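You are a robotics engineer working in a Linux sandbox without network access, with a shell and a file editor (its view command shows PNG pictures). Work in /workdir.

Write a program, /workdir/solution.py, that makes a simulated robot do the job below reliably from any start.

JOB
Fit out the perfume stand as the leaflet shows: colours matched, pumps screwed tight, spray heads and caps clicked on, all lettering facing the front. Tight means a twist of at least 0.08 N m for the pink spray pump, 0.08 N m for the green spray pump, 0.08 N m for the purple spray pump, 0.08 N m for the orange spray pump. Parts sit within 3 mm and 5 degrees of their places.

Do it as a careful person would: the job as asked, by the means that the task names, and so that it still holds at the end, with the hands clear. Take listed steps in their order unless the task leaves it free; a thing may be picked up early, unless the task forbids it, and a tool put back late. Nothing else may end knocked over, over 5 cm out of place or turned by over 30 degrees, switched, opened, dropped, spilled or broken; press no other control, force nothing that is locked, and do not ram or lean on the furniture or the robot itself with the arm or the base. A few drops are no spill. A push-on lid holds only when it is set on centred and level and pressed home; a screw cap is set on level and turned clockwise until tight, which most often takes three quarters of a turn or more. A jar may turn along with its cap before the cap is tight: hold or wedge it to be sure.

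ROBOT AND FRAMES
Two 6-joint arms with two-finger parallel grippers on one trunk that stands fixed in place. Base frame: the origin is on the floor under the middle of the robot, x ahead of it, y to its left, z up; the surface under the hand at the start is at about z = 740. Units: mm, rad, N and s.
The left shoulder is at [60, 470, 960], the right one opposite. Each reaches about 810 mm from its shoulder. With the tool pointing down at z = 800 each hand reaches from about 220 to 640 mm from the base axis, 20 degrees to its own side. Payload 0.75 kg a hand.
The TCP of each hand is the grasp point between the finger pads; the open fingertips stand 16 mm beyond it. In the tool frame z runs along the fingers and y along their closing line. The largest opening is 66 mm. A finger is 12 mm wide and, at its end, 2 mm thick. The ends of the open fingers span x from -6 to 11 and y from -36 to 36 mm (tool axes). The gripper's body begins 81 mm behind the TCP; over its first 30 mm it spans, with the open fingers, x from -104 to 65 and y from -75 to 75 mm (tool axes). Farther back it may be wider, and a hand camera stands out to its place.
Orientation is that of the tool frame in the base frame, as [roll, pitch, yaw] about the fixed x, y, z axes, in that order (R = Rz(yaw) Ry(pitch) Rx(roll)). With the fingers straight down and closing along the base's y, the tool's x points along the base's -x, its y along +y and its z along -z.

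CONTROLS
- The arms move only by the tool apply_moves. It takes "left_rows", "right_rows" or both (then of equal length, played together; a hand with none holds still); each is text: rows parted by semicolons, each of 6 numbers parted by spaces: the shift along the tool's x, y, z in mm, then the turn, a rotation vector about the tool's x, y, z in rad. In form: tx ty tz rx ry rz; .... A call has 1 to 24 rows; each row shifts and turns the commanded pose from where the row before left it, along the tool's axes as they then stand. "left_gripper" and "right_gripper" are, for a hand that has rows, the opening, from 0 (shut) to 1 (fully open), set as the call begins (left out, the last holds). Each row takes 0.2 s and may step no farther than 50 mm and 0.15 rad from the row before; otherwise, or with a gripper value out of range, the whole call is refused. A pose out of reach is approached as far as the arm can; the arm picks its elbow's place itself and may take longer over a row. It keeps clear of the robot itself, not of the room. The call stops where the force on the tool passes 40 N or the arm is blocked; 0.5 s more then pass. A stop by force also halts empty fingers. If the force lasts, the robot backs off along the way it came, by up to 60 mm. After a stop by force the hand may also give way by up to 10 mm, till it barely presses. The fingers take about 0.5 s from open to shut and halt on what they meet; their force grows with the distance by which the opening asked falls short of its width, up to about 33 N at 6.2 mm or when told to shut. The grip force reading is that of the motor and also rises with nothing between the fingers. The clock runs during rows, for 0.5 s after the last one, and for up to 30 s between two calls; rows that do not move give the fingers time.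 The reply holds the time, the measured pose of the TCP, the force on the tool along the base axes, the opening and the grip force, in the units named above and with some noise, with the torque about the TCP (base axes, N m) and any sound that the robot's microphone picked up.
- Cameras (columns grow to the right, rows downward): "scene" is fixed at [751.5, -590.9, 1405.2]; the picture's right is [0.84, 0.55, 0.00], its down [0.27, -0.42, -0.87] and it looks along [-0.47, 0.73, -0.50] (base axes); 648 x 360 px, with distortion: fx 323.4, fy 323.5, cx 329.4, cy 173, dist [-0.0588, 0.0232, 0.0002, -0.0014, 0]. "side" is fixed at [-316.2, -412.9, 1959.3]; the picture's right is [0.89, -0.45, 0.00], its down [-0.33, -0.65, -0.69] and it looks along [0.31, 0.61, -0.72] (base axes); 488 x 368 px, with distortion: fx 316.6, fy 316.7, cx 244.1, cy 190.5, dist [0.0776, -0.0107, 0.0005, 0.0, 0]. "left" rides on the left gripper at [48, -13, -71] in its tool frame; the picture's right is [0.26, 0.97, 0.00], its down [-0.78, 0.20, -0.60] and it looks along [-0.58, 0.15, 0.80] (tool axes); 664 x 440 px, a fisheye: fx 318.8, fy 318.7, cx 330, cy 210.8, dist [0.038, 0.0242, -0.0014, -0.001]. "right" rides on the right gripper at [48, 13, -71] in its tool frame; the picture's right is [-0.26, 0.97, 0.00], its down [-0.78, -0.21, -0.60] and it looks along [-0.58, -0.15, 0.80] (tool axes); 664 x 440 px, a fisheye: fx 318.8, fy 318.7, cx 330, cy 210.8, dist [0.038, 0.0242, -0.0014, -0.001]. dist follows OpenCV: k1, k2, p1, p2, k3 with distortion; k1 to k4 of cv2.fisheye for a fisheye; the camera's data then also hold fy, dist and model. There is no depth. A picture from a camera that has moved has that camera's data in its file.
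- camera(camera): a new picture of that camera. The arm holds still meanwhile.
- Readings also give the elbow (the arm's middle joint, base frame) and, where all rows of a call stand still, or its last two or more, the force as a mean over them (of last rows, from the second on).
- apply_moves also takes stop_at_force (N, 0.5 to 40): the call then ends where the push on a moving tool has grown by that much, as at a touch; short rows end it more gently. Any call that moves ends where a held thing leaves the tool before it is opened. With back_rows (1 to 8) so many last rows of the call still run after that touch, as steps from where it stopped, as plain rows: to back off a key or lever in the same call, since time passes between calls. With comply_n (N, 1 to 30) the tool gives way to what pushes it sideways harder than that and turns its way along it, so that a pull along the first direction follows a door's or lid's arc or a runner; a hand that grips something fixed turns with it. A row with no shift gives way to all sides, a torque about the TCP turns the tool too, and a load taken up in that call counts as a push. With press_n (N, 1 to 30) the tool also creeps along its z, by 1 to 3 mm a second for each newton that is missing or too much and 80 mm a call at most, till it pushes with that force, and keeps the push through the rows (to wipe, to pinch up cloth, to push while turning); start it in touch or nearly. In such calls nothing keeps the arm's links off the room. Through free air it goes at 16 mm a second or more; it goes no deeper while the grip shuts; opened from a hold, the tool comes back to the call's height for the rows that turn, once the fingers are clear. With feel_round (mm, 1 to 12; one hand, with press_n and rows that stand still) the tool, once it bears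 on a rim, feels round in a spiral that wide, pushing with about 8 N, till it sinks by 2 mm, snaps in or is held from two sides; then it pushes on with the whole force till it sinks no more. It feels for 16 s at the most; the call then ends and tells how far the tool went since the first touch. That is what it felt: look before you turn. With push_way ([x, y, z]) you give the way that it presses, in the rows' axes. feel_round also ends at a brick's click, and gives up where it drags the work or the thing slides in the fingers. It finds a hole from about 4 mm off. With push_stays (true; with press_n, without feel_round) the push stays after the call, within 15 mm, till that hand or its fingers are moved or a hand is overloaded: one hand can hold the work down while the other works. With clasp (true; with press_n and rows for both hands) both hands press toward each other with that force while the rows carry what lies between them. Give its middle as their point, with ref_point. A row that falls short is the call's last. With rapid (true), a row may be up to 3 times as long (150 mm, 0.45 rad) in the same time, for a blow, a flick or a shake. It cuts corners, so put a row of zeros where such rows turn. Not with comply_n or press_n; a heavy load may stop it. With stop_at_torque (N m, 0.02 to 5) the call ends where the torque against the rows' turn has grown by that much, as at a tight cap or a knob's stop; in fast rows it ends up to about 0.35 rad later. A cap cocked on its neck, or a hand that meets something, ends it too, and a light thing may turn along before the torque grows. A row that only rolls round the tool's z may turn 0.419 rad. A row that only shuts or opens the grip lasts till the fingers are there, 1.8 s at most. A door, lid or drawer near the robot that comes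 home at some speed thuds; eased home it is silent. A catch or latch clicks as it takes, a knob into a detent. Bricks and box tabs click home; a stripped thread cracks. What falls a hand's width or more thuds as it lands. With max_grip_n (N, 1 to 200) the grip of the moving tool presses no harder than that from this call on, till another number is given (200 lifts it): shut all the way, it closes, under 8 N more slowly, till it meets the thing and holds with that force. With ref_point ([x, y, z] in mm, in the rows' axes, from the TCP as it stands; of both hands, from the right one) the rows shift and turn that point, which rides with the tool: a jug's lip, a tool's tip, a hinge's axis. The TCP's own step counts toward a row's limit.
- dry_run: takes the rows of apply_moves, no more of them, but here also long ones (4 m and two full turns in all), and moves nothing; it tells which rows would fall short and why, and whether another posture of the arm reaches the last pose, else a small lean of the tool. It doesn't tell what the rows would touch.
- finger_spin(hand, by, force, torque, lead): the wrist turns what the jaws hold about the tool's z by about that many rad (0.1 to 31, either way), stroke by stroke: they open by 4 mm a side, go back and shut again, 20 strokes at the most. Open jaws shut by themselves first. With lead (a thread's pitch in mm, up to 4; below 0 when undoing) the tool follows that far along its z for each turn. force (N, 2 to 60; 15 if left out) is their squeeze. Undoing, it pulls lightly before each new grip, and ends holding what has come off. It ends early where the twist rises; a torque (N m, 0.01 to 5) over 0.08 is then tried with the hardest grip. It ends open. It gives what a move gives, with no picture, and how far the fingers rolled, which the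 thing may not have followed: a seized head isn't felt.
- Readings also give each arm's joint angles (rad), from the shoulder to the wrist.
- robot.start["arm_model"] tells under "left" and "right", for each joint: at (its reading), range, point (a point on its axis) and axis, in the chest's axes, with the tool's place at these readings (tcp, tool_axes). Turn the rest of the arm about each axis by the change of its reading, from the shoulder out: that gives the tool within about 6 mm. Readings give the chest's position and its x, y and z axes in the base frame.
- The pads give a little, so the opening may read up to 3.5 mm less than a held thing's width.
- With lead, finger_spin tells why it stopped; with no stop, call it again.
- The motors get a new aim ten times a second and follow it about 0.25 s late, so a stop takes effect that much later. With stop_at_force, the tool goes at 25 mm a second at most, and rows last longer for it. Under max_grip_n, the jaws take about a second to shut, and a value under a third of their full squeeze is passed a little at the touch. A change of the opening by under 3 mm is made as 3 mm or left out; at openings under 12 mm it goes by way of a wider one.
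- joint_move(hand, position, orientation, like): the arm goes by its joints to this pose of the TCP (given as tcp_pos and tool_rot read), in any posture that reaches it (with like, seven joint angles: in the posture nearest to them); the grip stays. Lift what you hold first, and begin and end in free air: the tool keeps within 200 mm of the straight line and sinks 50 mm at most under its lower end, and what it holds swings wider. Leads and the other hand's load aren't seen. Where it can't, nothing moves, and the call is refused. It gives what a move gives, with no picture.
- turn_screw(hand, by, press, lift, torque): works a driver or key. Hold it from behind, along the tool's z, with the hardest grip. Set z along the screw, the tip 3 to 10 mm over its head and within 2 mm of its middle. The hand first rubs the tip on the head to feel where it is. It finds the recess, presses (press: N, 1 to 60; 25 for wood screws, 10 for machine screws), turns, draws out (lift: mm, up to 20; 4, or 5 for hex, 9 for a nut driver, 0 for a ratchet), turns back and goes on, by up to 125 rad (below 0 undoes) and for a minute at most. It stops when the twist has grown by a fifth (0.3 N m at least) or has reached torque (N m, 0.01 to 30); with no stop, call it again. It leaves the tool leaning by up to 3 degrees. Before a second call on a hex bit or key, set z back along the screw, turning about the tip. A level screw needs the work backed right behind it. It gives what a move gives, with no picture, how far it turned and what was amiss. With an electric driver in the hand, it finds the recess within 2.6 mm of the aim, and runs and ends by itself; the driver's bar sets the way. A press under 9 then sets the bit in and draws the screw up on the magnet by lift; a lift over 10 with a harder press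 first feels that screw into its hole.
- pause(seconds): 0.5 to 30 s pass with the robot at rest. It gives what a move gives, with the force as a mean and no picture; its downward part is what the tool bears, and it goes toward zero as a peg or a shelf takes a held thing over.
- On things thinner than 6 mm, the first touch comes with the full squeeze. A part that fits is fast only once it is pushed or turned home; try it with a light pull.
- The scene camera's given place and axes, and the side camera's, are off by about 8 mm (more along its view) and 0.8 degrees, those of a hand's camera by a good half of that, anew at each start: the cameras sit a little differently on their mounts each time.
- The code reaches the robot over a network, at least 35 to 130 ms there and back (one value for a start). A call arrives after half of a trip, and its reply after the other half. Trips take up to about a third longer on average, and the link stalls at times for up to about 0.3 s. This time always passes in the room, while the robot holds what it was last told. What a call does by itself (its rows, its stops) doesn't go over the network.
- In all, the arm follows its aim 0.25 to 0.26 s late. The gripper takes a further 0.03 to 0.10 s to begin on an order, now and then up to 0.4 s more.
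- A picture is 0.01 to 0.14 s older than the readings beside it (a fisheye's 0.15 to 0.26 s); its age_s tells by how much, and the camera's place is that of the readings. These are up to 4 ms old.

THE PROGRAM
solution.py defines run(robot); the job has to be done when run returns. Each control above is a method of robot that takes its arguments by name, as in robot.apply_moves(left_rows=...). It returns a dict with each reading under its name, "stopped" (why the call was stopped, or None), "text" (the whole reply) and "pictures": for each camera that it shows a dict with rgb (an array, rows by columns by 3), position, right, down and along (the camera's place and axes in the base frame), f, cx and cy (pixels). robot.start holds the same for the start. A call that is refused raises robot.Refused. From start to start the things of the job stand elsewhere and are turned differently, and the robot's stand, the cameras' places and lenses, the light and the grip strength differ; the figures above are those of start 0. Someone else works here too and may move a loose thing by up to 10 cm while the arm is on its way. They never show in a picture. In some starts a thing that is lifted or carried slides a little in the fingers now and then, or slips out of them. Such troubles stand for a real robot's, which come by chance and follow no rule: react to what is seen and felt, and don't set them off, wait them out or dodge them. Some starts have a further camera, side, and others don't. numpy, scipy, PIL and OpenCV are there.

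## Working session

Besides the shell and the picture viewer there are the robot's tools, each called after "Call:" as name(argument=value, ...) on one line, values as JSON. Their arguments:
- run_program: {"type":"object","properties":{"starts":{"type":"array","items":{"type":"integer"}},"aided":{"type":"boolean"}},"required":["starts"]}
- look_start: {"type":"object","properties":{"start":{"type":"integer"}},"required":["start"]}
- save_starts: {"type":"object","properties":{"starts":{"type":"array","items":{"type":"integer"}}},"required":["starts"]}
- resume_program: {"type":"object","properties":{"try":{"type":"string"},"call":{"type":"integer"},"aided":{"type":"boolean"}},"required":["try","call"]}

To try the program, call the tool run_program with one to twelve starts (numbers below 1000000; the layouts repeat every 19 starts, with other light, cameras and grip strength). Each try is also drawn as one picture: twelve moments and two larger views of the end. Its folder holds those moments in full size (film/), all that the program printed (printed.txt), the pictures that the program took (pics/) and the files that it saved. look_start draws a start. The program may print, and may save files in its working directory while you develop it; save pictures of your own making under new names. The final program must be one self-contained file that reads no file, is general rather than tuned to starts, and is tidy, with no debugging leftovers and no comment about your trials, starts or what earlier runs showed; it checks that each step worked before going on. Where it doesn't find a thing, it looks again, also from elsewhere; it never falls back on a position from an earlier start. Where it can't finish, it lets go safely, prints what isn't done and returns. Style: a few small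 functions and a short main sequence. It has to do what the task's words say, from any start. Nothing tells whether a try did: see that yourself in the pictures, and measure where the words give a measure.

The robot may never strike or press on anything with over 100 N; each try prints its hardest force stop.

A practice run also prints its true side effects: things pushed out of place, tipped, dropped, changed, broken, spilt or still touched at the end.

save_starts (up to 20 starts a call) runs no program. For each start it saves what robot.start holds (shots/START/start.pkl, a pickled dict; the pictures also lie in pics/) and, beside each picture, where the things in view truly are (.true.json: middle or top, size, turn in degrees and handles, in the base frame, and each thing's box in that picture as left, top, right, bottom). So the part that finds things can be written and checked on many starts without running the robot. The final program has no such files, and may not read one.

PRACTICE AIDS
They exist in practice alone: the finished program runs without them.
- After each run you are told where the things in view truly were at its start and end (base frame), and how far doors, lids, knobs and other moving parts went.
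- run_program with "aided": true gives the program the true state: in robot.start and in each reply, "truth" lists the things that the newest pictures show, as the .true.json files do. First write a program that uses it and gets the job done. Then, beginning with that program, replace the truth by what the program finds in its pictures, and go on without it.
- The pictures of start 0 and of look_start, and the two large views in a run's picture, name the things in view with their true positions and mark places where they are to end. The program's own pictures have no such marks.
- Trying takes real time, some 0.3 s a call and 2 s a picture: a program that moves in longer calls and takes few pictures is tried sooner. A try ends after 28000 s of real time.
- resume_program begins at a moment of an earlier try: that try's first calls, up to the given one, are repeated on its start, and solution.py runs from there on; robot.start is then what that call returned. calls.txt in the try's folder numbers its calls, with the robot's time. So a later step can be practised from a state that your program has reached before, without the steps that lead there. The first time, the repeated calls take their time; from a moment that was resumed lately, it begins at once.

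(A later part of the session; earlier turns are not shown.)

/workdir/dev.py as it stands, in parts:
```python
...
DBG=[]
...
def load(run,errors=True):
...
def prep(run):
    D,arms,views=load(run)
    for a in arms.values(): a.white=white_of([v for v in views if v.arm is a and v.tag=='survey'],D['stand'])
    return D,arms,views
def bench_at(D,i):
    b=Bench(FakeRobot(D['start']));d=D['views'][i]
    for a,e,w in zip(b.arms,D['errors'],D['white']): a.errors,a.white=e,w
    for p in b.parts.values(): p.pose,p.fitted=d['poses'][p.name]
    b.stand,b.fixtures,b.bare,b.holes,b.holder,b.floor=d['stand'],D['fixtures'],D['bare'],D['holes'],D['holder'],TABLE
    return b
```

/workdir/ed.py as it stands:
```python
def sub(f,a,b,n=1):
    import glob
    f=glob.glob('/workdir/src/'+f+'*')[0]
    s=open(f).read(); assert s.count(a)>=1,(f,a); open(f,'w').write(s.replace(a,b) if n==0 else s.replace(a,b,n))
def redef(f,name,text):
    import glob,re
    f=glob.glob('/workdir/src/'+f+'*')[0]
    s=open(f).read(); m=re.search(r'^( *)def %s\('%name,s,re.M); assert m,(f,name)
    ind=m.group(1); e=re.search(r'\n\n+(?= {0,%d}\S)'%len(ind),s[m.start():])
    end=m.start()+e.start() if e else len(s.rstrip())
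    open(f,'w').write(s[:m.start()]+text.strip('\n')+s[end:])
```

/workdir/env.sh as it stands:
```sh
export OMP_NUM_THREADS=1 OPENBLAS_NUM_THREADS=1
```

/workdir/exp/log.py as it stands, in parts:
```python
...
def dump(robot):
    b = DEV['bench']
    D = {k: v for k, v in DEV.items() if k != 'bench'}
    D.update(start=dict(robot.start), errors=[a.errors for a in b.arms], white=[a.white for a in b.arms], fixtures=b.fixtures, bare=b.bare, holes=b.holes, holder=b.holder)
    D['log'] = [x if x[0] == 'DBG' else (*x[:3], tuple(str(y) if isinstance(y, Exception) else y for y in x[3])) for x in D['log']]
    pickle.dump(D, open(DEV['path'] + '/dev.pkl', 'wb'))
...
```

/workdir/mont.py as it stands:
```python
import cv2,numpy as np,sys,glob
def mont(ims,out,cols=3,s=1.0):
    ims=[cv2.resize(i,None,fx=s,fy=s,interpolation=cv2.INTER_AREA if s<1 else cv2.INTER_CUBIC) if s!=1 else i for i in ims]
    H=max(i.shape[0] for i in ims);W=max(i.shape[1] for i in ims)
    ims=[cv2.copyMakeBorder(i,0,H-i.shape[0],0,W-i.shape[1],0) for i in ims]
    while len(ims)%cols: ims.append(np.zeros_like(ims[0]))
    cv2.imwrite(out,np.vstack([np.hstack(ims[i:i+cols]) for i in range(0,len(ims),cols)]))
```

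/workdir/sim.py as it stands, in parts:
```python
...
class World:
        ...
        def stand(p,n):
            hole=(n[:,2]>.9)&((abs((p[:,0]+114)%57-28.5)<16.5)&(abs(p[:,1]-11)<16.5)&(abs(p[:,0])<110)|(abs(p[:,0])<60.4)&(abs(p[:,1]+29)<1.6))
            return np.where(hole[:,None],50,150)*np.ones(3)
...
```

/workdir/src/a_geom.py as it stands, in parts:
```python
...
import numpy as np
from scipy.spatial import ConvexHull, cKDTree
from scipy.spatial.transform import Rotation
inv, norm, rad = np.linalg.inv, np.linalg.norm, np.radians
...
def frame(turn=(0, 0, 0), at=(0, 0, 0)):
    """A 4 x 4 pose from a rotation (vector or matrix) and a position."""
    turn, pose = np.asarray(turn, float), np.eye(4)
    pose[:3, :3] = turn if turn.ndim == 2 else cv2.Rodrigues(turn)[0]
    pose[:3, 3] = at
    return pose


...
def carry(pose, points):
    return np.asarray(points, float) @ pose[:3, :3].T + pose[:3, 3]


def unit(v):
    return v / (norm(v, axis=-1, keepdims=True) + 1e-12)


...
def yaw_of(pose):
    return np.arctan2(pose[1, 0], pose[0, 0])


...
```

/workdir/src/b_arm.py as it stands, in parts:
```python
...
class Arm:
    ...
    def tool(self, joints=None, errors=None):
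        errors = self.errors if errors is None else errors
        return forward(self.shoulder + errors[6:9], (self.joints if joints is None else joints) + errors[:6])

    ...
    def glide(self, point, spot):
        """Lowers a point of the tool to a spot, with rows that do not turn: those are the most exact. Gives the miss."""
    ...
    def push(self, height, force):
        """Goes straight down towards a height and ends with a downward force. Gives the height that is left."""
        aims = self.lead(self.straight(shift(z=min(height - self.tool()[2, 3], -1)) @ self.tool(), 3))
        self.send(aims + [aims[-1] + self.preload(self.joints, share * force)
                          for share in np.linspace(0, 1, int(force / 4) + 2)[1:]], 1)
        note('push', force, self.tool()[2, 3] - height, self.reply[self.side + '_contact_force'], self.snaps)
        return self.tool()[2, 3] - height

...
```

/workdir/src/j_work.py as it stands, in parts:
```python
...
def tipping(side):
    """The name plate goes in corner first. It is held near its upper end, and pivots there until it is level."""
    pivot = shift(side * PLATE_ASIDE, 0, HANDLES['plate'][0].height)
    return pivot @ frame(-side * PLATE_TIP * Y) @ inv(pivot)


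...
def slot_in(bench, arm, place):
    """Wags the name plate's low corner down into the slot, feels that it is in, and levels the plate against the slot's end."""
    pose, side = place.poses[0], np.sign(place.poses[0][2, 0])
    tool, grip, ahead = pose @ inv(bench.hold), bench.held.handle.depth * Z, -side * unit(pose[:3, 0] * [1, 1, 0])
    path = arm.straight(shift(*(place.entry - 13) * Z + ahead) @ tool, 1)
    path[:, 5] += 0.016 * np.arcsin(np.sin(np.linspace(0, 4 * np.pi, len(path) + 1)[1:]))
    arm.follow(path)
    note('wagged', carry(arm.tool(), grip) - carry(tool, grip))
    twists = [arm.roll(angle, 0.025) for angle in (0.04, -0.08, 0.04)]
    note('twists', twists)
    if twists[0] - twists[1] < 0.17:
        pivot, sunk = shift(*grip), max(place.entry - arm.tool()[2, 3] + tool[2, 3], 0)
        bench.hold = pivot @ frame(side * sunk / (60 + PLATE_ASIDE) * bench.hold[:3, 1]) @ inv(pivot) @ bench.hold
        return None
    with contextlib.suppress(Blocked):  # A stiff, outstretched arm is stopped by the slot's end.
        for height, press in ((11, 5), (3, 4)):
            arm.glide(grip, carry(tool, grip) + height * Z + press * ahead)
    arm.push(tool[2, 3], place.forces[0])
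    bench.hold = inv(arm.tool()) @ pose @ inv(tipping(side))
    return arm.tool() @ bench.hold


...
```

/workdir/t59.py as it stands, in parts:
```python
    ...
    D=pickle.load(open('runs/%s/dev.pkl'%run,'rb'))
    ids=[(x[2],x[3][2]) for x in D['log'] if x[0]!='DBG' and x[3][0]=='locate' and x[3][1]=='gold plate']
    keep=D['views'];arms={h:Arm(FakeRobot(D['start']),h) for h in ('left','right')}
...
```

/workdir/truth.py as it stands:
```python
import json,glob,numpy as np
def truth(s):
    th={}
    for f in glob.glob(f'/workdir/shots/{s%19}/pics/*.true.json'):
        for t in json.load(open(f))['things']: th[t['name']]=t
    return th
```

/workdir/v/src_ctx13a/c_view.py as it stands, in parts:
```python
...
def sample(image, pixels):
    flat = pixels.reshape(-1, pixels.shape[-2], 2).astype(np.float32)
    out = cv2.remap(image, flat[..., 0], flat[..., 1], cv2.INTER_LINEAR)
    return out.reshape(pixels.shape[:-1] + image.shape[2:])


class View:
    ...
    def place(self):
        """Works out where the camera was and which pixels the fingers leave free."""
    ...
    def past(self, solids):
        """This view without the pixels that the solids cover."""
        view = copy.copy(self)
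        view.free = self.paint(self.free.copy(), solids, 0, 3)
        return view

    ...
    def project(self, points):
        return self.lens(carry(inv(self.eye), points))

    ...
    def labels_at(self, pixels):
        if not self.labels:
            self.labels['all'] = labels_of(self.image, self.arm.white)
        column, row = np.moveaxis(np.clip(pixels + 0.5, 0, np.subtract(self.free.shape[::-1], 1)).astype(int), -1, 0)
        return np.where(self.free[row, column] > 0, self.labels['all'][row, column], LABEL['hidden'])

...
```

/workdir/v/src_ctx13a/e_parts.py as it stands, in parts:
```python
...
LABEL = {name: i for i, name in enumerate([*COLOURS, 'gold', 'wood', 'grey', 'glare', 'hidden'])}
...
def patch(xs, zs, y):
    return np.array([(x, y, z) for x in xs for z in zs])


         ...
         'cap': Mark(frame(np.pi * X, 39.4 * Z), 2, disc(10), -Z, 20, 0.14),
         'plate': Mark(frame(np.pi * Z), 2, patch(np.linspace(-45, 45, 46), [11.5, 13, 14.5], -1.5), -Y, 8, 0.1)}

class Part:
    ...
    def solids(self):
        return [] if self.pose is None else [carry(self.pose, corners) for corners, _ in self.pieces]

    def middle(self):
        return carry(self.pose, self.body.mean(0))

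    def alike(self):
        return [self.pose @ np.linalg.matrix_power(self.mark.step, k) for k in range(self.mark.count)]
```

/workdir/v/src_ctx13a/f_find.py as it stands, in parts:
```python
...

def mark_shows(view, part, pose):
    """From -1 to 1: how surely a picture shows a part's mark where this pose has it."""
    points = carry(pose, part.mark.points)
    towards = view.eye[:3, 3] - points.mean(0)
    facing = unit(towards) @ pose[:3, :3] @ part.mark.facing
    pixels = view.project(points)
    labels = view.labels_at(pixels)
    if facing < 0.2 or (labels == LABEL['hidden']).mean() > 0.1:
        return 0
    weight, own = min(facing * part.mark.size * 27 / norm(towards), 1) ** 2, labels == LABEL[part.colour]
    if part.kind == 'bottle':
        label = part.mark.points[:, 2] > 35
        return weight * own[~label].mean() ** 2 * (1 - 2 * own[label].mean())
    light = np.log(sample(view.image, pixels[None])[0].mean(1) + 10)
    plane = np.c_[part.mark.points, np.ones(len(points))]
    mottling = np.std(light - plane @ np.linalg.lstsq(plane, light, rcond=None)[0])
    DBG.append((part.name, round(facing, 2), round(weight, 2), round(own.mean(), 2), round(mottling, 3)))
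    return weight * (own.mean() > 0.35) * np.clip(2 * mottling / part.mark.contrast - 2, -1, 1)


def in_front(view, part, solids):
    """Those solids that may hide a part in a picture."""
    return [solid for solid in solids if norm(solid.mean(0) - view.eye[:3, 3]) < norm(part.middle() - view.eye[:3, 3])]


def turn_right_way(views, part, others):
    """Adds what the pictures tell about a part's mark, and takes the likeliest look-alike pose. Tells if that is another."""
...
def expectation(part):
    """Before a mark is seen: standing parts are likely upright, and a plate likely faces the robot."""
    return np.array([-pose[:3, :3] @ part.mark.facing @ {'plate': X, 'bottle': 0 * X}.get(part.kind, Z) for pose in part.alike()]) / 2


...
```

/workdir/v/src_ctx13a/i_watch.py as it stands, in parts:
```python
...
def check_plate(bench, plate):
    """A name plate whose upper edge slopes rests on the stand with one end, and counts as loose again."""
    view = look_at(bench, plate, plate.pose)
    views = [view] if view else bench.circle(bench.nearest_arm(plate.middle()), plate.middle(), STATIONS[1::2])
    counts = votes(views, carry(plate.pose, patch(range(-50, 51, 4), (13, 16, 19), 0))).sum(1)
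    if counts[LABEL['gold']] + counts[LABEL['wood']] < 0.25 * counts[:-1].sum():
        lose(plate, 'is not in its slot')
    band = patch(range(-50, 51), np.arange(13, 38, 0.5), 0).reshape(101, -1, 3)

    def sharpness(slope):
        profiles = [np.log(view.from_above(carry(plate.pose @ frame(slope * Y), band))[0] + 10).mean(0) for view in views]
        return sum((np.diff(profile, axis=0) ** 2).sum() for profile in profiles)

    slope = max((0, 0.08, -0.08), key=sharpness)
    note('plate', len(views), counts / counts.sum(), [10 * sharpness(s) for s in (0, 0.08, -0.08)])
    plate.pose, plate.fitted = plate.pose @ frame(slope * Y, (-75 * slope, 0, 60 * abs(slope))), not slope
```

View /workdir/v/show.png

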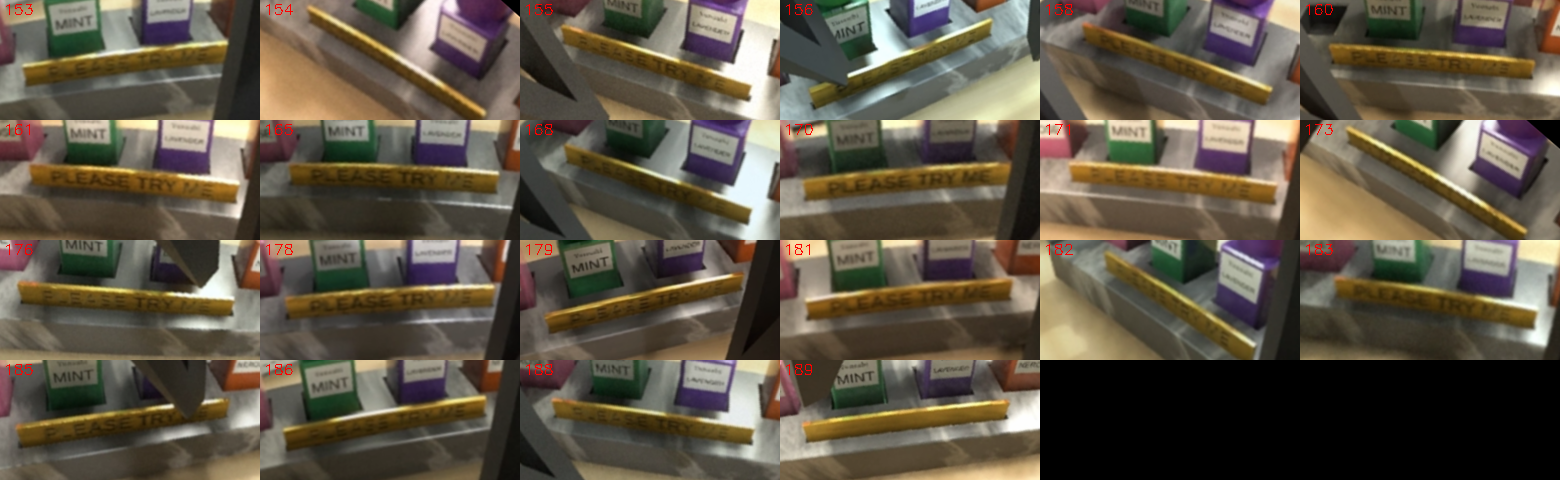

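```bash
cd /workdir && . ./env.sh && cat > t81.py <<'E'
from dev import *
run=sys.argv[1]
D,arms,views=prep(run)
rows=[];last=None
first=[d['poses']['gold plate'][0] for d in D['views'] if d['poses']['gold plate'][0] is not None][0]
for i,v in enumerate(views):
    d=D['views'][i];t=d['truth'].get('name plate')
    pose=d['poses']['gold plate'][0] if i>=28 else first
    if pose is None or d['held']=='gold plate' or not t or t.get('tilt',0)>3 or norm(carry(pose,11*Z)[:2]-t['centre'][:2])>14: continue
    b=bench_at(D,max(i,28));p=b.parts['plate','gold'];p.pose=pose
    if norm(v.eye[:3,3]-p.middle())>330: continue
    clear=v.past(in_front(v,p,b.solids(p)))
    for q in p.alike():
        pts=carry(q,patch(np.linspace(-45,45,91),[10.5,12,13.5,15],-1.5));tow=v.eye[:3,3]-pts.mean(0);facing=-unit(tow)@q[:3,1]
        px=v.project(pts);lab=clear.labels_at(px)
        if facing<0.2 or (lab==LABEL['hidden']).mean()>0.1: continue
        own=(lab==LABEL['gold']).mean()
        light=np.log(sample(v.image,px[None])[0].mean(1)+10).reshape(91,4)
        m=light.mean(1);hp=cv2.GaussianBlur(m[:,None],(0,0),1)[:,0]-cv2.GaussianBlur(m[:,None],(0,0),4)[:,0]
        rows.append((run[-3:],i,np.cos(yaw_of(q)-rad(t['yaw']))>0,facing,min(facing*8*27/norm(tow),1)**2,own,hp.std(),np.median(abs(hp)),d['poses']['gold plate'][1]))
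pickle.dump(rows,open(f'v/plr_{run}.pkl','wb'))
E
ls runs | grep -E "^02[45]" | xargs -P2 -n1 timeout 100 python t81.py 2>&1 | tail -3; python - <<'E'
import pickle,glob,numpy as np
np.set_printoptions(precision=3,suppress=True,linewidth=200)
R=sum((pickle.load(open(f,'rb')) for f in glob.glob('/workdir/v/plr_*.pkl')),[])
for lo,hi in((0,.1),(.1,.2),(.2,.4),(.4,2)):
  for front in(True,False):
    for fitted in(False,True):
      a=np.array([r[6:8] for r in R if r[2]==front and lo<=r[4]<hi and r[5]>.35 and r[8]==fitted])
      if len(a): print(lo,hi,'front' if front else 'back ','fitted' if fitted else 'holder',len(a),np.percentile(a[:,0],[0,10,50,90,100]),np.percentile(a[:,1],[0,10,50,90,100]))
E
```

```text
0 0.1 front holder 13 [0.007 0.01  0.015 0.025 0.028] [0.004 0.006 0.008 0.017 0.021]
0 0.1 back  holder 39 [0.003 0.003 0.004 0.007 0.083] [0.002 0.002 0.003 0.005 0.008]
0.1 0.2 front holder 11 [0.015 0.018 0.022 0.029 0.032] [0.009 0.009 0.013 0.023 0.024]
0.1 0.2 front fitted 2 [0.017 0.018 0.02  0.022 0.023] [0.013 0.014 0.016 0.018 0.018]
0.1 0.2 back  holder 9 [0.004 0.004 0.005 0.021 0.075] [0.002 0.003 0.003 0.005 0.005]
0.2 0.4 front holder 6 [0.026 0.029 0.041 0.055 0.056] [0.023 0.024 0.031 0.039 0.04 ]
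0.2 0.4 front fitted 1 [0.023 0.023 0.023 0.023 0.023] [0.013 0.013 0.013 0.013 0.013]
0.2 0.4 back  holder 9 [0.003 0.003 0.004 0.009 0.015] [0.002 0.002 0.002 0.004 0.005]
0.4 2 front holder 4 [0.025 0.034 0.055 0.057 0.058] [0.02  0.027 0.043 0.043 0.043]
0.4 2 front fitted 18 [0.019 0.022 0.033 0.041 0.044] [0.014 0.015 0.025 0.031 0.034]
0.4 2 back  holder 2 [0.005 0.006 0.009 0.012 0.013] [0.003 0.003 0.004 0.005 0.005]
0.4 2 back  fitted 1 [0.008 0.008 0.008 0.008 0.008] [0.005 0.005 0.005 0.005 0.005]
```

```bash
cd /workdir && . ./env.sh && cat > e1.py <<'E'
from ed import *
sub('a_',"from scipy.spatial import","from scipy.ndimage import gaussian_filter1d\nfrom scipy.spatial import")
sub('e_',"patch(np.linspace(-45, 45, 46), [11.5, 13, 14.5], -1.5), -Y, 8, 0.1)","patch(range(-45, 46), [10.5, 12, 13.5, 15], -1.5), -Y, 8, 0.008)")
sub('f_',"""    light = np.log(sample(view.image, pixels[None])[0].mean(1) + 10)
    plane = np.c_[part.mark.points, np.ones(len(points))]
    mottling = np.std(light - plane @ np.linalg.lstsq(plane, light, rcond=None)[0])
    DBG.append((part.name, round(facing, 2), round(weight, 2), round(own.mean(), 2), round(mottling, 3)))
    return weight * (own.mean() > 0.35) * np.clip(2 * mottling / part.mark.contrast - 2, -1, 1)
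""","""    light = np.log(sample(view.image, pixels[None])[0].mean(1) + 10)
    return weight * (own.mean() > 0.35) * np.clip(2 * mottling(part, light) / part.mark.contrast - 2, -1, 1)
""")
sub('f_',"def mark_shows(",'''def mottling(part, light):
    """How uneven the light is over a part's mark. Letters make it ripple along the name plate."""
    if part.kind == 'plate':
        along = light.reshape(-1, 4).mean(1)
        return np.median(abs(gaussian_filter1d(along, 1) - gaussian_filter1d(along, 4)))
    plane = np.c_[part.mark.points, np.ones(len(light))]
    return np.std(light - plane @ np.linalg.lstsq(plane, light, rcond=None)[0])


def mark_shows(''')
sub('f_',"""    return np.array([-pose[:3, :3] @ part.mark.facing @ {'plate': X, 'bottle': 0 * X}.get(part.kind, Z) for pose in part.alike()]) / 2""",
"""    likely = {'plate': -X / 4, 'bottle': 0 * X}.get(part.kind, -Z / 2)
    return np.array([pose[:3, :3] @ part.mark.facing @ likely for pose in part.alike()])""")
sub('i_',"""    plate.pose, plate.fitted = plate.pose @ frame(slope * Y, (-75 * slope, 0, 60 * abs(slope))), not slope""",
"""    plate.pose = plate.pose @ frame(slope * Y, (-75 * slope, 0, 60 * abs(slope)))
    plate.fitted = not turn_right_way(views, plate, bench.solids(plate)) and not slope""")
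sub('i_','''"""A name plate whose upper edge slopes rests on the stand with one end, and counts as loose again."""''','''"""The name plate counts as loose again if its lettering is at the back, or if it slopes with one end on the stand."""''')
E
python e1.py; cat > stat7.py <<'E'
from dev import *
for f in sorted(sum((glob.glob('runs/%s_*/dev.pkl'%r) for r in sys.argv[1:]),[])):
    D=pickle.load(open(f,'rb'));M={c:(k,r) for c,k,r in D['moves']};on=False;s=''
    for x in D['log']:
        if x[0]=='DBG': continue
        a=x[3]
        if a[0]=='TRANSFER':
            on=a[1]=='gold plate'
            if on: side=a[2];s+=' |%s %.0f/%.0f'%(side[0],*a[4])
        if on and a[0]=='twists': s+=' q%.2f%s'%(M[x[0]][1][side+'_joint angles'][3 if len(M[x[0]][1][side+'_joint angles'])>6 else 2],'+' if a[1][0]-a[1][1]>=.17 else '-')
        if on and a[0]=='push': s+=' p%.0f'%a[2]
        if on and a[0]=='TROUBLE': s+=' T'
    n=int(f.split('start')[1].split('/')[0]);print(n%19,n,s)
E
timeout 300 python stat7.py 022 023 024 025 | sort -n
```

```text
0 152 
0 171  |l 5/6 q1.38+ p5
0 95  |l 5/6 q1.36+ p7
1 153  |l 15/4 q1.44+ p3
1 96  |l 0/11 q1.61+ p6
2 154  |l 30/19 q0.85+ p-1
2 173  |l 20/9 q0.66+ p0
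2 97 
3 155  |l 10/1 q1.06+ p-0
3 98  |l 5/6 q1.15+ p-1
4 156  |l 15/4 q1.07+ p4
4 99  |l 15/4 q1.06+ p4
5 100 
5 157 
5 176  |l 0/11 q1.34+ p2
6 101  |l 5/6 q0.77+ p5
6 158  |l 5/6 q0.78+ p5
7 121  |l 5/6 q1.23+ p6
7 178  |l 5/6 q1.25+ p5
8 103  |l 5/6 q1.36+ p4
8 160  |l 0/11 q1.20+ p4
8 179  |l 0/11 q1.28+ p-1
9 104  |l 10/1 q1.11+ p3
9 123  |l 5/6 q1.03+ p5
9 161  |l 10/1 q1.12+ p4
10 105  |l 5/6 q1.60+ p4 |l 1/6 q1.59+ p5 |l 1/6 q1.60+ p2
10 124  |l 5/6 q1.59+ p1
10 181  |l 15/4 q1.61+ p4
11 106  |l 10/1 q1.20- q1.03+ p0
11 125  |l 10/1 T T |l 0/11 T T T T T |l 15/4 T
11 144  |l 10/1 q1.18+ p-3
11 163  |l 10/1 q1.18+ p-0
11 182  |l 5/6 q1.05+ p-1
12 126  |l 20/9 T |l 20/9 q1.01+ p3
12 183  |l 20/9 q1.01+ p0
13 127 
13 165  |l 0/11 q1.44+ p6
14 128  |l 20/9 q1.06+ p4
14 185  |l 20/9 q1.06+ p-1
15 129  |l 5/6 q1.15+ p1
15 186  |l 5/6 q1.16+ p-1
16 130  |l 0/11 q1.29+ p-1
16 168  |l 0/11 q1.26+ p6
17 131  |l 5/6 q1.60+ p-1
17 188  |l 0/11 q1.67+ p-1
18 113  |l 15/4 q0.85+ p-1
18 170  |l 15/4 q0.86+ T q1.99- T q2.08- T q2.17+ p-0 |l 15/4 q0.83+ T q1.98- T q2.07+ p1 |l 15/4 q0.87+ p4
18 189  |l 15/4 q0.88+ T q1.99- T q2.08- T q2.17+ p-0 |l 20/9 q0.98- q0.81- T q2.19+ p1 |l 15/4 q0.90+ p-3
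```

```bash
cd /workdir && . ./env.sh && cat > stat8.py <<'E'
from dev import *
for f in sorted(sum((glob.glob('runs/%s_*/dev.pkl'%r) for r in sys.argv[1:]),[])):
    D=pickle.load(open(f,'rb'));M={c:(k,r) for c,k,r in D['moves']};L=[x for x in D['log'] if x[0]!='DBG' and x[3][0]!='TEXT']
    n=int(f.split('start')[1].split('/')[0])
    for i,x in enumerate(L):
        a=x[3]
        if a[0]=='TRANSFER': side=a[2];goal=a[6]
        if a[0]=='twists' and a[1][0]-a[1][1]>=.17 and L[i+2][3][0]=='glide' and norm(goal[:2]-D['stand'][:2,3])<60:
            R=D['stand'][:3,:3];g=[L[i+k][3][2]@R for k in(1,2)];F=[np.array(M[L[i+k][0]][1][side+'_contact_force'])@R for k in(1,2,3) if L[i+k][0] in M]
            nxt=[y[3] for y in L[i:] if y[3][0] in('plate','TROUBLE')][:1]
            print(n%19,n,'miss x,z',g[0][[0,2]].round(1),g[1][[0,2]].round(1),'F',*[f[[0,2]].round() for f in F],L[i+3][3][0],np.round(L[i+3][3][2],1) if L[i+3][3][0]=='push' else '', (np.argmax(nxt[0][3]) if nxt[0][0]=='plate' else 'T') if nxt else '')
E
timeout 300 python stat8.py 023 024 025 | sort -n | sed 's/  */ /g'
```

```text
0 171 miss x,z [3.2 0.1] [2.6 3.2] F [14. 5.] [21. 12.] [ 4. 26.] push 5.4 0
1 153 miss x,z [3. 0.5] [2.9 1.8] F [11. 1.] [9. 5.] [ 9. 13.] push 3.3 0
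2 154 miss x,z [ 2.7 -0. ] [2.7 1. ] F [15. 2.] [19. 7.] [-2. 14.] push -0.8 0
2 173 miss x,z [3.1 0.7] [2.8 1.7] F [17. 3.] [22. 7.] [18. 12.] push 0.3 0
3 155 miss x,z [2.7 1.1] [2.9 2. ] F [7. 4.] [6. 6.] [ 6. 13.] push -0.1 0
4 156 miss x,z [-3.7 -2.1] [-3.2 1.4] F [-25. 5.] [-35. 11.] [-15. 19.] push 4.0 0
5 176 miss x,z [1.6 0.4] [1.7 0.4] F [14. 0.] [9. 5.] [-0. 11.] push 2.3 0
6 158 miss x,z [-2.6 -0.2] [-2.5 2.4] F [-23. 5.] [-13. 9.] [-23. 18.] push 4.8 0
7 121 miss x,z [-3.7 -1.2] [-3. 3.5] F [-12. 6.] [-29. 13.] [-20. 24.] push 6.2 0
7 178 miss x,z [-2.5 -2.1] [-1.9 3. ] F [-21. 5.] [-28. 11.] [-19. 21.] push 5.4 0
8 160 miss x,z [3.1 2.2] [2.9 2.2] F [7. 1.] [6. 5.] [-0. 12.] push 4.1 0
8 179 miss x,z [2.9 0.7] [2.6 3.4] F [12. 3.] [5. 5.] [7. 7.] push -1.0 0
9 123 miss x,z [-3. -1.7] [-2.2 2.6] F [1. 5.] [-17. 7.] [-10. 18.] push 5.1 0
9 161 miss x,z [-3.7 -0.5] [-3.3 1.8] F [-2. 8.] [-20. 9.] [-6. 22.] push 4.3 0
10 124 miss x,z [-2.1 0.4] [-2.2 0.1] F [-2. 5.] [-3. 6.] [-2. 15.] push 0.9 0
10 181 miss x,z [-2.3 0.6] [-2.4 1.9] F [-2. 4.] [-4. 10.] [-5. 20.] push 3.5 0
11 144 miss x,z [2.6 1.5] [ 3. -1.8] F [20. 6.] [4. 9.] [18. 9.] push -2.8 0
11 163 miss x,z [ 3.6 -1.9] [ 3.2 -1.5] F [20. 4.] [25. 6.] [10. 10.] push -0.3 0
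11 182 miss x,z [ 4. -1.8] [ 3.6 -0.5] F [-1. 5.] [22. 5.] [ 1. 15.] push -0.6 0
12 126 miss x,z [-2.8 -1.3] [-2.5 0.2] F [3. 5.] [-18. 6.] [ 2. 17.] push 2.5 0
12 183 miss x,z [-3.9 -2.2] [-3.3 2.4] F [2. 5.] [-20. 5.] [-13. 11.] push 0.2 0
13 165 miss x,z [-2.4 -0.3] [-1.9 4.2] F [-17. 5.] [-20. 11.] [-5. 28.] push 6.2 0
14 128 miss x,z [-2. 0.3] [-1.4 1.6] F [-14. 5.] [-30. 10.] [-10. 20.] push 4.1 0
14 185 miss x,z [-2.9 0.7] [-2.9 -1.7] F [1. 6.] [-21. 6.] [-20. 8.] push -0.6 0
15 129 miss x,z [2.9 0.9] [2.9 1.1] F [8. 2.] [8. 6.] [ 5. 10.] push 0.8 0
15 186 miss x,z [3.3 2.1] [2.7 0.7] F [4. 7.] [6. 6.] [ 8. 11.] push -0.9 0
16 130 miss x,z [2. 2.8] [2.3 1.4] F [ 9. -1.] [10. 4.] [6. 6.] push -1.0 0
16 168 miss x,z [-2.9 -1.4] [-2.4 3.1] F [-16. 4.] [-20. 9.] [-2. 23.] push 5.6 0
17 131 miss x,z [2.9 1. ] [2.9 2.5] F [12. 1.] [8. 6.] [10. 8.] push -0.8 0
17 188 miss x,z [2.5 1.6] [2.2 4.2] F [6. 2.] [7. 6.] [7. 7.] push -1.5 0
18 170 miss x,z [ 3.1 -0.5] [0.2 1.7] F [-7. -4.] [9. 6.] [ 1. 12.] push 0.8 0
18 170 miss x,z [ 3.8 -1.8] [2.6 2.4] F [21. 4.] [28. 8.] [ 6. 23.] push 4.2 0
18 170 miss x,z [-1.3 2.1] [ 0.1 -0.5] F [-1. 8.] [-0. 7.] [-0. 17.] push -0.0 T
18 189 miss x,z [ 0.8 -1. ] [-0.4 0.7] F [-3. 6.] [6. 7.] [-4. 22.] push 1.3 0
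18 189 miss x,z [-2.1 1.4] [-1. 0.2] F [-3. 3.] [-3. 8.] [ 1. 15.] push -0.4 T
18 189 miss x,z [1. 1.6] [0.2 1.1] F [15. 6.] [-3. 15.] [19. 11.] push -2.7 0
18 189 miss x,z [1.3 2.7] [1.3 6.1] F [21. 2.] [4. 9.] [2. 3.] TROUBLE T
```

```bash
cd /workdir && . ./env.sh && cat > e1.py <<'E'
from ed import *
sub('j_',"""        for height, press in ((11, 5), (3, 4)):
            arm.glide(grip, carry(tool, grip) + height * Z + press * ahead)
    arm.push(tool[2, 3], place.forces[0])
""","""        arm.glide(grip, carry(tool, grip) + 11 * Z + 5 * ahead)
        if any(arm.glide(grip, carry(tool, grip) + 3 * Z + press * ahead)[2] < 4.5 for press in (4, 7)):
            arm.push(tool[2, 3], place.forces[0])
""")
E
python e1.py; for s in 178 173 186; do echo == $s; grep -v "TEXT None stops" runs/025_start$s/trace.txt | grep -B9 -A3 -E "TROUBLE" | grep -v -E " (lead|plan|stand) " | cut -c1-140 | sed 's/  */ /g' | cut -d' ' -f1,3- | head -70; done
```

```text
== 178
c128 v45 glide [ 7.46 -5.17 -3.69] [-1.13 -0.03 -1.64]
c129 v45 glide [ 3.19 0.34 -6.07] [ 0.08 0.18 -0.13]
c130 v45 grip 31.40 22.30
c134 v46 hold purple bottle [1.29 0.37 2.56] [-0.11 9. -1.17] [0.38 0.24 0.46 0.45 0.14 0.46 0.46 0.14 0.22] 205 31.40
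c136 v47 hold purple bottle [ 0. 0.06 -0.03] [-0.26 0.08 -0.13] [0.55 0.26 0.45 0.46 0.26 0.45 0.46 0.46 0.25] 195 31.40
c138 v47 glide [ -0.75 -0.76 -11.3 ] [-0.22 -0.11 0.87]
c139 v47 glide [ 7.29 2.74 -5.58] [ 5.27 -2.65 7.5 ]
c140 v47 glide [-11.24 1.81 -10.91] [ 6.56 -2.3 8.15]
c140 v47 TROUBLE the purple bottle does not go into its rest 
c145 v48 hold purple bottle [ 1.3 -0.26 1.22] [-0.2 -2.39 0.65] [ 0.51 0.22 0.42 0.42 0.23 -0.03 0.18 0.19 0.42] 191 31.40
c147 v48 glide [ 6.33 3.51 -8.37] [-0.46 -0.45 -1.21]
--
c185 v57 push 2 0.48 (-4.40 -0.20 8.50) 0
c188 v57 TRANSFER purple bottle left lean [ 9.95 10. ] True [426.84 18.53 750.08]
c193 v59 locate purple bottle [-1.72 1.96 0.61] [-0.04 0.02 -0.26] 1.50
c196 v59 glide [ -6.33 -2.59 -12.8 ] [-0.16 -0.68 0.16]
c197 v59 glide [-0.86 2.2 -8.05] [ 0.73 -0.06 -0.87]
c198 v59 grip 31.40 22.40
c200 v59 TEXT stopped in row 5 (left hand): the held thing left the tool; the commanded pose is now the measured one stopped in row 5 (
c200 v59 TROUBLE the left arm was stopped in row 5 (left hand): the held thing left the tool; the commanded pose is now the measured on
c214 v64 identify purple bottle ([529.55 390.57 741.63] [-0. -0. 1.]) [1.01 0. 0. 0. ]
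c214 v64 TRANSFER orange bottle left lean [19.94 20. ] True [433.44 -38.09 750.08]
c218 v66 locate orange bottle [-0.51 -0.33 -0.85] [ 0.03 -0. -0.8 ] 1.34
c221 v66 glide [ -5.9 1.5 -11.83] [ 0.97 -1.11 0.01]
c222 v66 glide [-1.21 3.04 -7.9 ] [-0.32 0.05 -0.63]
c223 v66 grip 31.40 22.40
c225 v66 TEXT stopped in row 4 (left hand): the held thing left the tool; the commanded pose is now the measured one stopped in row 4 (
c225 v66 TROUBLE the left arm was stopped in row 4 (left hand): the held thing left the tool; the commanded pose is now the measured on
c239 v71 identify orange bottle ([386.06 250.08 763.62] [-0.21 0.98 0.02]) [ 1. -3. 0. 0.]
c239 v71 TRANSFER orange bottle left lean [29.1 60. ] False [260. -40. 740.]
--
c289 v80 stack orange bottle [-0.11 -0.01 2.22] 0.60 0.60 161
c289 v80 TRANSFER purple bottle left lean [ 9.99 10. ] True [427.01 18.9 749.86]
c294 v82 locate purple bottle [-0.46 0.36 -0.5 ] [ 0.01 0.05 -0.16] 1.48
c297 v82 glide [ -6.52 1.07 -13.46] [-1.08 -0.42 -1.35]
c298 v82 glide [ 0.08 1.16 -6.59] [-0.69 -0.35 -0.27]
c299 v82 grip 31.40 22.10
c301 v82 TEXT stopped in row 1 (left hand): the held thing left the tool; the commanded pose is now the measured one stopped in row 1 (
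c301 v82 TROUBLE the left arm was stopped in row 1 (left hand): the held thing left the tool; the commanded pose is now the measured on
c306 v83 TROUBLE the purple bottle has slid to the fingertips 
c313 v84 glide [ -7.56 3.13 -14.15] [ 0.51 -0.04 0.95]
c314 v84 glide [-1.73 0.24 -8.86] [ 1.94 -0.23 2.63]
== 173
c186 v56 glide [0.78 2.37 2.45] [-0.6 -0.13 -0.8 ]
c187 v56 glide [ 2.91 -1.43 -5.73] [-0.29 -0.88 3.82]
c194 v58 hold green bottle [ 0.45 0.02 -0.1 ] [ 0.15 -0.55 0.06] [0.59 0.48 0.37 0.5 0.35 0.43 0.38 0.32 0.34] 388 31.40
c196 v59 hold green bottle [-0.3 -0.04 0.12] [-0.08 0.28 -0.07] [0.66] 193 31.40
c198 v59 glide [ -6.3 1.34 -13.72] [ 2.28 -2.04 1.03]
c199 v59 glide [-1.78 4.16 -9. ] [-0.72 -0.39 -0.03]
c200 v59 glide [ 3.38 -1.37 -3.15] [ 0.7 -1.17 4.28]
c203 v59 TROUBLE the green bottle does not go into its seat 
c209 v60 hold green bottle [-0.65 -0.02 0.16] [0.15 0.23 0.09] [0.61] 201 31.40
c211 v60 glide [ 1.83 2.54 -9.39] [ 1.1 1.46 -0.31]
--
c387 v98 grip 18.70 32.90
c388 v98 stroke 569.69 0.31 18.70 [-0.88 1.29 -0.12] 
c390 v98 TRANSFER green pump right lean [29.99 30. ] True [482.38 23.29 811.73]
c394 v100 locate green pump [-0.78 -1.14 -0.79] [ 0. -0.01 -0.06] 1.77
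c397 v100 glide [ -0.56 -4.57 -10.26] [-0.58 0.22 0.41]
c398 v100 glide [-0.33 -0.91 -8.4 ] [-1.07 -0.73 -1.87]
c399 v100 grip 22.00 22.10
c399 v100 TROUBLE the fingers did not close well on the green pump 
c402 v100 TRANSFER green pump right lean [30. 30.] True [482.38 23.29 811.73]
c406 v102 locate green pump [-0.79 -1.42 -0.39] [-0. -0.01 -0.63] 1.81
== 186
c150 v47 hold purple bottle [-0.79 0.08 2.6 ] [-0.07 2.19 -0. ] [ 0.02 -0.06 -0.09 -0.07 -0.08 -0.09 -0.08 -0.09 -0.08] 193 31.60
c152 v48 hold purple bottle [-0.69 0.12 2.56] [-0.06 1.75 -0.02] [ 0.01 -0.06 -0.07 -0.09 -0.09 -0.07 -0.09 -0.09 -0.09] 194 31.60
c154 v48 glide [ 2.66 6.98 -4.74] [ 0.04 -1.29 -1.48]
c155 v48 glide [ 0.46 2. -6.45] [ 0.47 -0.1 0.11]
c156 v48 push 2 -3.27 (-4.40 -11.00 4.10) 0
c159 v48 TRANSFER purple bottle left lean [10.79 10. ] True [514.7 114.68 749.83]
c165 v50 locate purple bottle [-0.71 -2.96 -0.76] [-0.01 -0.01 15.96] 0.22
c165 v50 TROUBLE the purple bottle is not where it was 
c178 v55 identify purple bottle ([378.62 17.86 757.6 ] [-0.81 -0.59 0.01]) [ 0. 0. -3.98 0. ]
c178 v55 inspect purple bottle False [ 0. 0. -3.98 0. ]
c181 v56 inspect purple bottle True [ 0.33 -3.98 0. 0. ]
--
c694 v143 hold purple head [0. 0.03 0.38] [-0.22 0.42 -0.01] [0.8] 54 12.10
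c694 v143 stack purple pump [ 0.47 -0.26 -0.23] 0.75 0.94 36
c696 v144 hold purple head [-0.05 0.02 -0.19] [0. 0.05 0. ] [ 0.27 0.17 0.17 0.17 -0.1 0.17 0.03 -0.1 0.1 ] 4 12.10
c698 v144 glide [ -5.84 0.81 -13.43] [ 0.82 -1.97 1.48]
c699 v144 glide [-0.13 4.89 -9.42] [ 0.97 -0.4 0.65]
c700 v144 glide [-2.4 -1.54 -0.02] [ 1.05 -0.78 1.28]
c701 v144 glide [-1.18 0.93 -5.8 ] [ 1.11 -0.79 4.65]
c704 v144 TROUBLE the purple head does not go into its seat 
c709 v145 hold purple head [-0.38 0.3 2.09] [-0.08 -0.59 0.03] [0.81] 26 12.10
c711 v145 glide [ 3.75 -4.69 -7.31] [ 0.1 0.18 -0.73]
```

```bash
cd /workdir && . ./env.sh && cat > stat9.py <<'E'
import glob,re,sys,collections
picks=collections.Counter();ev=[]
for f in sorted(sum((glob.glob('runs/%s_*/trace.txt'%r) for r in sys.argv[1:]),[])):
    name=None;n=0;e=[]
    for l in open(f):
        w=l.split()
        if len(w)<4: continue
        if w[3] in('TRANSFER','SCREW'): name=w[5];mode=w[3];tg=None
        if w[3]=='grip' and mode=='TRANSFER': picks[name]+=1;n+=1;tg=int(w[1][1:])
        if w[3]=='TROUBLE' and ('left the tool' in l or 'slid' in l) and mode=='TRANSFER' and tg: e.append('%s#%d+%ds%s'%(name,n,int(w[1][1:])-tg,'' if 'left the' in l else '(slid)'))
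    if e: print(f[5:-10],n,*e[:8])
print(picks)
E
python stat9.py 020 021 022 023 024 025
```

```text
021_start82 4 plate#3+2s
022_start97 22 cap#16+54s
023_start125 22 bottle#6+2s plate#22+4s
023_start126 21 plate#20+3s
023_start127 24 bottle#3+68s
023_start128 22 bottle#3+4s
023_start144 26 pump#10+4s
024_start154 23 bottle#2+5s
024_start158 23 head#11+60s(slid)
024_start160 25 cap#24+72s
025_start178 23 bottle#5+3s bottle#6+3s bottle#9+2s bottle#9+9s(slid)
Counter({'bottle': 312, 'pump': 248, 'head': 233, 'cap': 219, 'plate': 86})
```

```bash
cd /workdir && . ./env.sh && cp -r src v/src_ctx13b && cat src/c_view.py | sed -n 1,200p; grep -n "\.last\b" src/*.py | cut -c1-200
```

```text
# ---------------------------------------------------------------- pictures

TABLE, STAND_TOP = 740.0, 770.0
FINGER = np.array([[(x, y, z) for x in xs for y in ys] for xs, ys, z in (
    ((-1.2, 8.5), (-0.2, 2), 15.8), ((-22, 20.5), (5.7, 26.5), -42), ((-26, 29), (6.5, 32), -50),
    ((-26, 30), (7, 35), -62), ((-20, 26), (8, 38), -81))])


def fingers(opening):
    """The corners of both fingers' cross sections, from the tip back, in the tool frame."""
    return (FINGER + opening / 2 * Y) * np.array([[1, 1, 1], [1, -1, 1]])[:, None, None]


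def sample(image, pixels):
    flat = pixels.reshape(-1, pixels.shape[-2], 2).astype(np.float32)
    out = cv2.remap(image, flat[..., 0], flat[..., 1], cv2.INTER_LINEAR)
    return out.reshape(pixels.shape[:-1] + image.shape[2:])


class View:
    """A picture from a hand's camera."""

    def __init__(self, arm, picture=None):
        picture = picture or arm.robot.camera(camera=arm.side)['pictures'][arm.side]
        self.arm, self.joints, self.opening = arm, arm.joints, arm.opening
        self.focal, self.centre = np.array([picture['f'], picture['fy']]), np.array([picture['cx'], picture['cy']])
        self.bend = np.r_[picture['dist'][::-1], 1]
        self.image = cv2.GaussianBlur(picture['rgb'].astype(np.float32), (0, 0), 0.7)
        self.labels, self.load = {}, []
        self.place()

    def place(self):
        """Works out where the camera was and which pixels the fingers leave free."""
        self.eye = self.arm.tool(self.joints) @ self.arm.mount()
        free = np.zeros(self.image.shape[:2], np.uint8)
        free[3:-3, 3:-3] = 1
        for finger in carry(inv(self.arm.mount()), fingers(self.opening)):
            for a, b in zip(finger, finger[1:]):
                sections = [self.lens(a + share * (b - a)) for share in np.linspace(0, 1, 5)]
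                for pair in zip(sections, sections[1:]):
                    cv2.fillConvexPoly(free, cv2.convexHull(np.vstack(pair).round().astype(np.int32)), 0)
        self.free = cv2.erode(free, np.ones((5, 5))).astype(np.float32)

    def paint(self, mask, solids, value, grow=0):
        """Draws convex solids into a mask."""
        for corners in solids:
            seen = carry(inv(self.eye), corners)
            if (seen[:, 2] > 0.2 * norm(seen, axis=1)).all():
                hull = cv2.convexHull((self.lens(seen) * 8).round().astype(np.int32))
                cv2.fillConvexPoly(mask, hull, value, shift=3)
                if grow:
                    cv2.polylines(mask, [hull], True, value, 2 * grow, shift=3)
        return mask

    def past(self, solids):
        """This view without the pixels that the solids cover."""
        view = copy.copy(self)
        view.free = self.paint(self.free.copy(), solids, 0, 3)
        return view

    def lens(self, points, zoom=None):
        off = np.hypot(points[..., 0], points[..., 1]) + 1e-9
        angle = np.minimum(np.arctan2(off, points[..., 2]), 1.6)
        scale = angle * np.polyval(self.bend, angle ** 2) / off * (1 + (self.arm.errors[15] if zoom is None else zoom))
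        return points[..., :2] * scale[..., None] * self.focal + self.centre

    def project(self, points):
        return self.lens(carry(inv(self.eye), points))

    def ray(self, pixels):
        flat = (np.asarray(pixels, float) - self.centre) / self.focal / (1 + self.arm.errors[15])
        angle = size = norm(flat, axis=-1, keepdims=True) + 1e-9
        for _ in range(8):
            angle = size / np.polyval(self.bend, angle ** 2)
        return np.concatenate([flat / size * np.sin(angle), np.cos(angle)], -1) @ self.eye[:3, :3].T

    def labels_at(self, pixels):
        if not self.labels:
            self.labels['all'] = labels_of(self.image, self.arm.white)
        column, row = np.moveaxis(np.clip(pixels + 0.5, 0, np.subtract(self.free.shape[::-1], 1)).astype(int), -1, 0)
        return np.where(self.free[row, column] > 0, self.labels['all'][row, column], LABEL['hidden'])

    def from_above(self, grid):
        """The picture and its free pixels at a grid of points."""
        pixels = self.project(grid)
        return sample(self.image, pixels), sample(self.free, pixels) > 0.99


def level_grid(xs, ys, z):
    return np.stack(np.meshgrid(xs, ys, [z], indexing='ij'), -1)[:, :, 0]


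def least_squares(residuals, sigma, scale, rounds=3, start=None):
    """Robust Gauss-Newton fit of values expected near zero. Gives the values and their covariance."""
    x = np.zeros(len(sigma)) if start is None else start / sigma
    for _ in range(rounds):
        miss = residuals(x * sigma)
        slope = np.array([residuals((x + 1e-4 * e) * sigma) - miss for e in np.eye(len(x))]) / 1e-4
        change = np.zeros(len(x))
        for _ in range(4):
            weighted = slope / (1 + ((miss + change @ slope) / scale) ** 2)
            normal = weighted @ slope.T + np.eye(len(x))
            change = -np.linalg.solve(normal, weighted @ miss + x)
        x = x + change
    return x * sigma, inv(normal) * np.outer(sigma, sigma)


class Edges:
    """Where a picture shows the edges on which given points of a model should lie."""

    def __init__(self, view, pose, points, tangents, strength, reach, free=None):
        pixels = view.project(carry(pose, points))
        along = unit(view.project(carry(pose, points + 0.05 * tangents)) - pixels)
        self.view, self.points, self.normals = view, points, along[:, ::-1] * [-1, 1]
        offsets = np.arange(-reach - 2.5, reach + 2.6, 0.5)
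        lines = pixels[:, None] + offsets[:, None] * self.normals[:, None]
        profile = sum(sample(view.image, lines + side * along[:, None]) for side in (-1.2, 0, 1.2)) / 3
        power, offsets = strength(profile), offsets[4:-4]
        peaks = np.where((power[:, 1:-1] >= power[:, 2:]) & (power[:, 1:-1] >= power[:, :-2]), power[:, 1:-1], 0)
        best = np.argmax(peaks * np.exp(-0.8 * (offsets[1:-1] / reach) ** 2), 1)
        a, b, c = (power[np.arange(len(best)), best + i] for i in range(3))
        self.offsets = offsets[best + 1] + 0.25 * np.clip((a - c) / (a - 2 * b + c - 1e-9), -1, 1)
        self.found = pixels + self.offsets[:, None] * self.normals
        self.free = sample(view.free if free is None else free, np.stack([pixels, self.found], 1)).min(1) > 0.99
        self.weights = np.clip((peaks[np.arange(len(best)), best] - 0.04) / 0.12, 0, 1) * self.free

    def misses(self, in_camera, zoom=None):
        return ((self.view.lens(carry(in_camera, self.points), zoom) - self.found) * self.normals).sum(1) * self.weights

    def hits(self):
        return (abs(self.offsets) < 1) & (self.weights > 0.4)


def in_sight(edges):
    return sum(marks.free.sum() for marks in edges)


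def share_found(edges, least=1):
    """Of the model's points that are in sight, the share that lies on edges."""
    return sum(marks.hits().sum() for marks in edges) / max(in_sight(edges), least)


def contrast(profile):
    """The step in brightness and in hue across each place of the profiles, relative to the brightness there."""
    inner, outer = profile[:, 2:-6], profile[:, 6:-2]
    step = (outer - inner) / ((outer + inner).mean(2, keepdims=True) / 2 + 15)
    return step.mean(2), norm(step - step.mean(2, keepdims=True), axis=2)


def any_edge(profile):
    bright, hue = contrast(profile)
    return np.hypot(0.7 * bright, 2 * hue)


def fit(match, pose, sigma, reaches, axes=None):
    """Moves a model onto its edges. Sigma holds the leeway: turns, then shifts, along the axes of a given pose."""
    axes = shift(*pose[:3, 3]) if axes is None else axes

    def moved(x):
        return axes @ frame(x[:3], x[3:]) @ inv(axes) @ pose

    x, sigma = np.zeros(6), np.array(sigma, float)
    for reach in reaches:
        edges = match(moved(x), reach)
        x, spread = least_squares(lambda x: np.concatenate([e.misses(inv(e.view.eye) @ moved(x)) for e in edges]),
                                  sigma, max(reach / 5, 0.5), 1, x)
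    return moved(x), match(moved(x), 2), np.sqrt(np.diag(spread))
src/e_parts.py:137:        self.evidence, self.inspected, self.last, self.handle = np.zeros(self.mark.count), False, None, None
src/i_watch.py:14:            part.last, part.inspected = part.middle(), False
src/i_watch.py:23:            like = [other.last for other in bench.parts.values() if other.kind == part.kind and other.last is not None]
src/i_watch.py:24:            centre = np.r_[(np.mean(like or [bench.stand[:3, 3]], 0) if part.last is None else part.last)[:2], STAND_TOP]
src/i_watch.py:92:    part.last = part.middle()
src/j_work.py:129:    part.last, part.inspected = part.middle(), False
src/j_work.py:335:            part.pose, part.last, bench.held = None, arm.tool()[:3, 3], None
```

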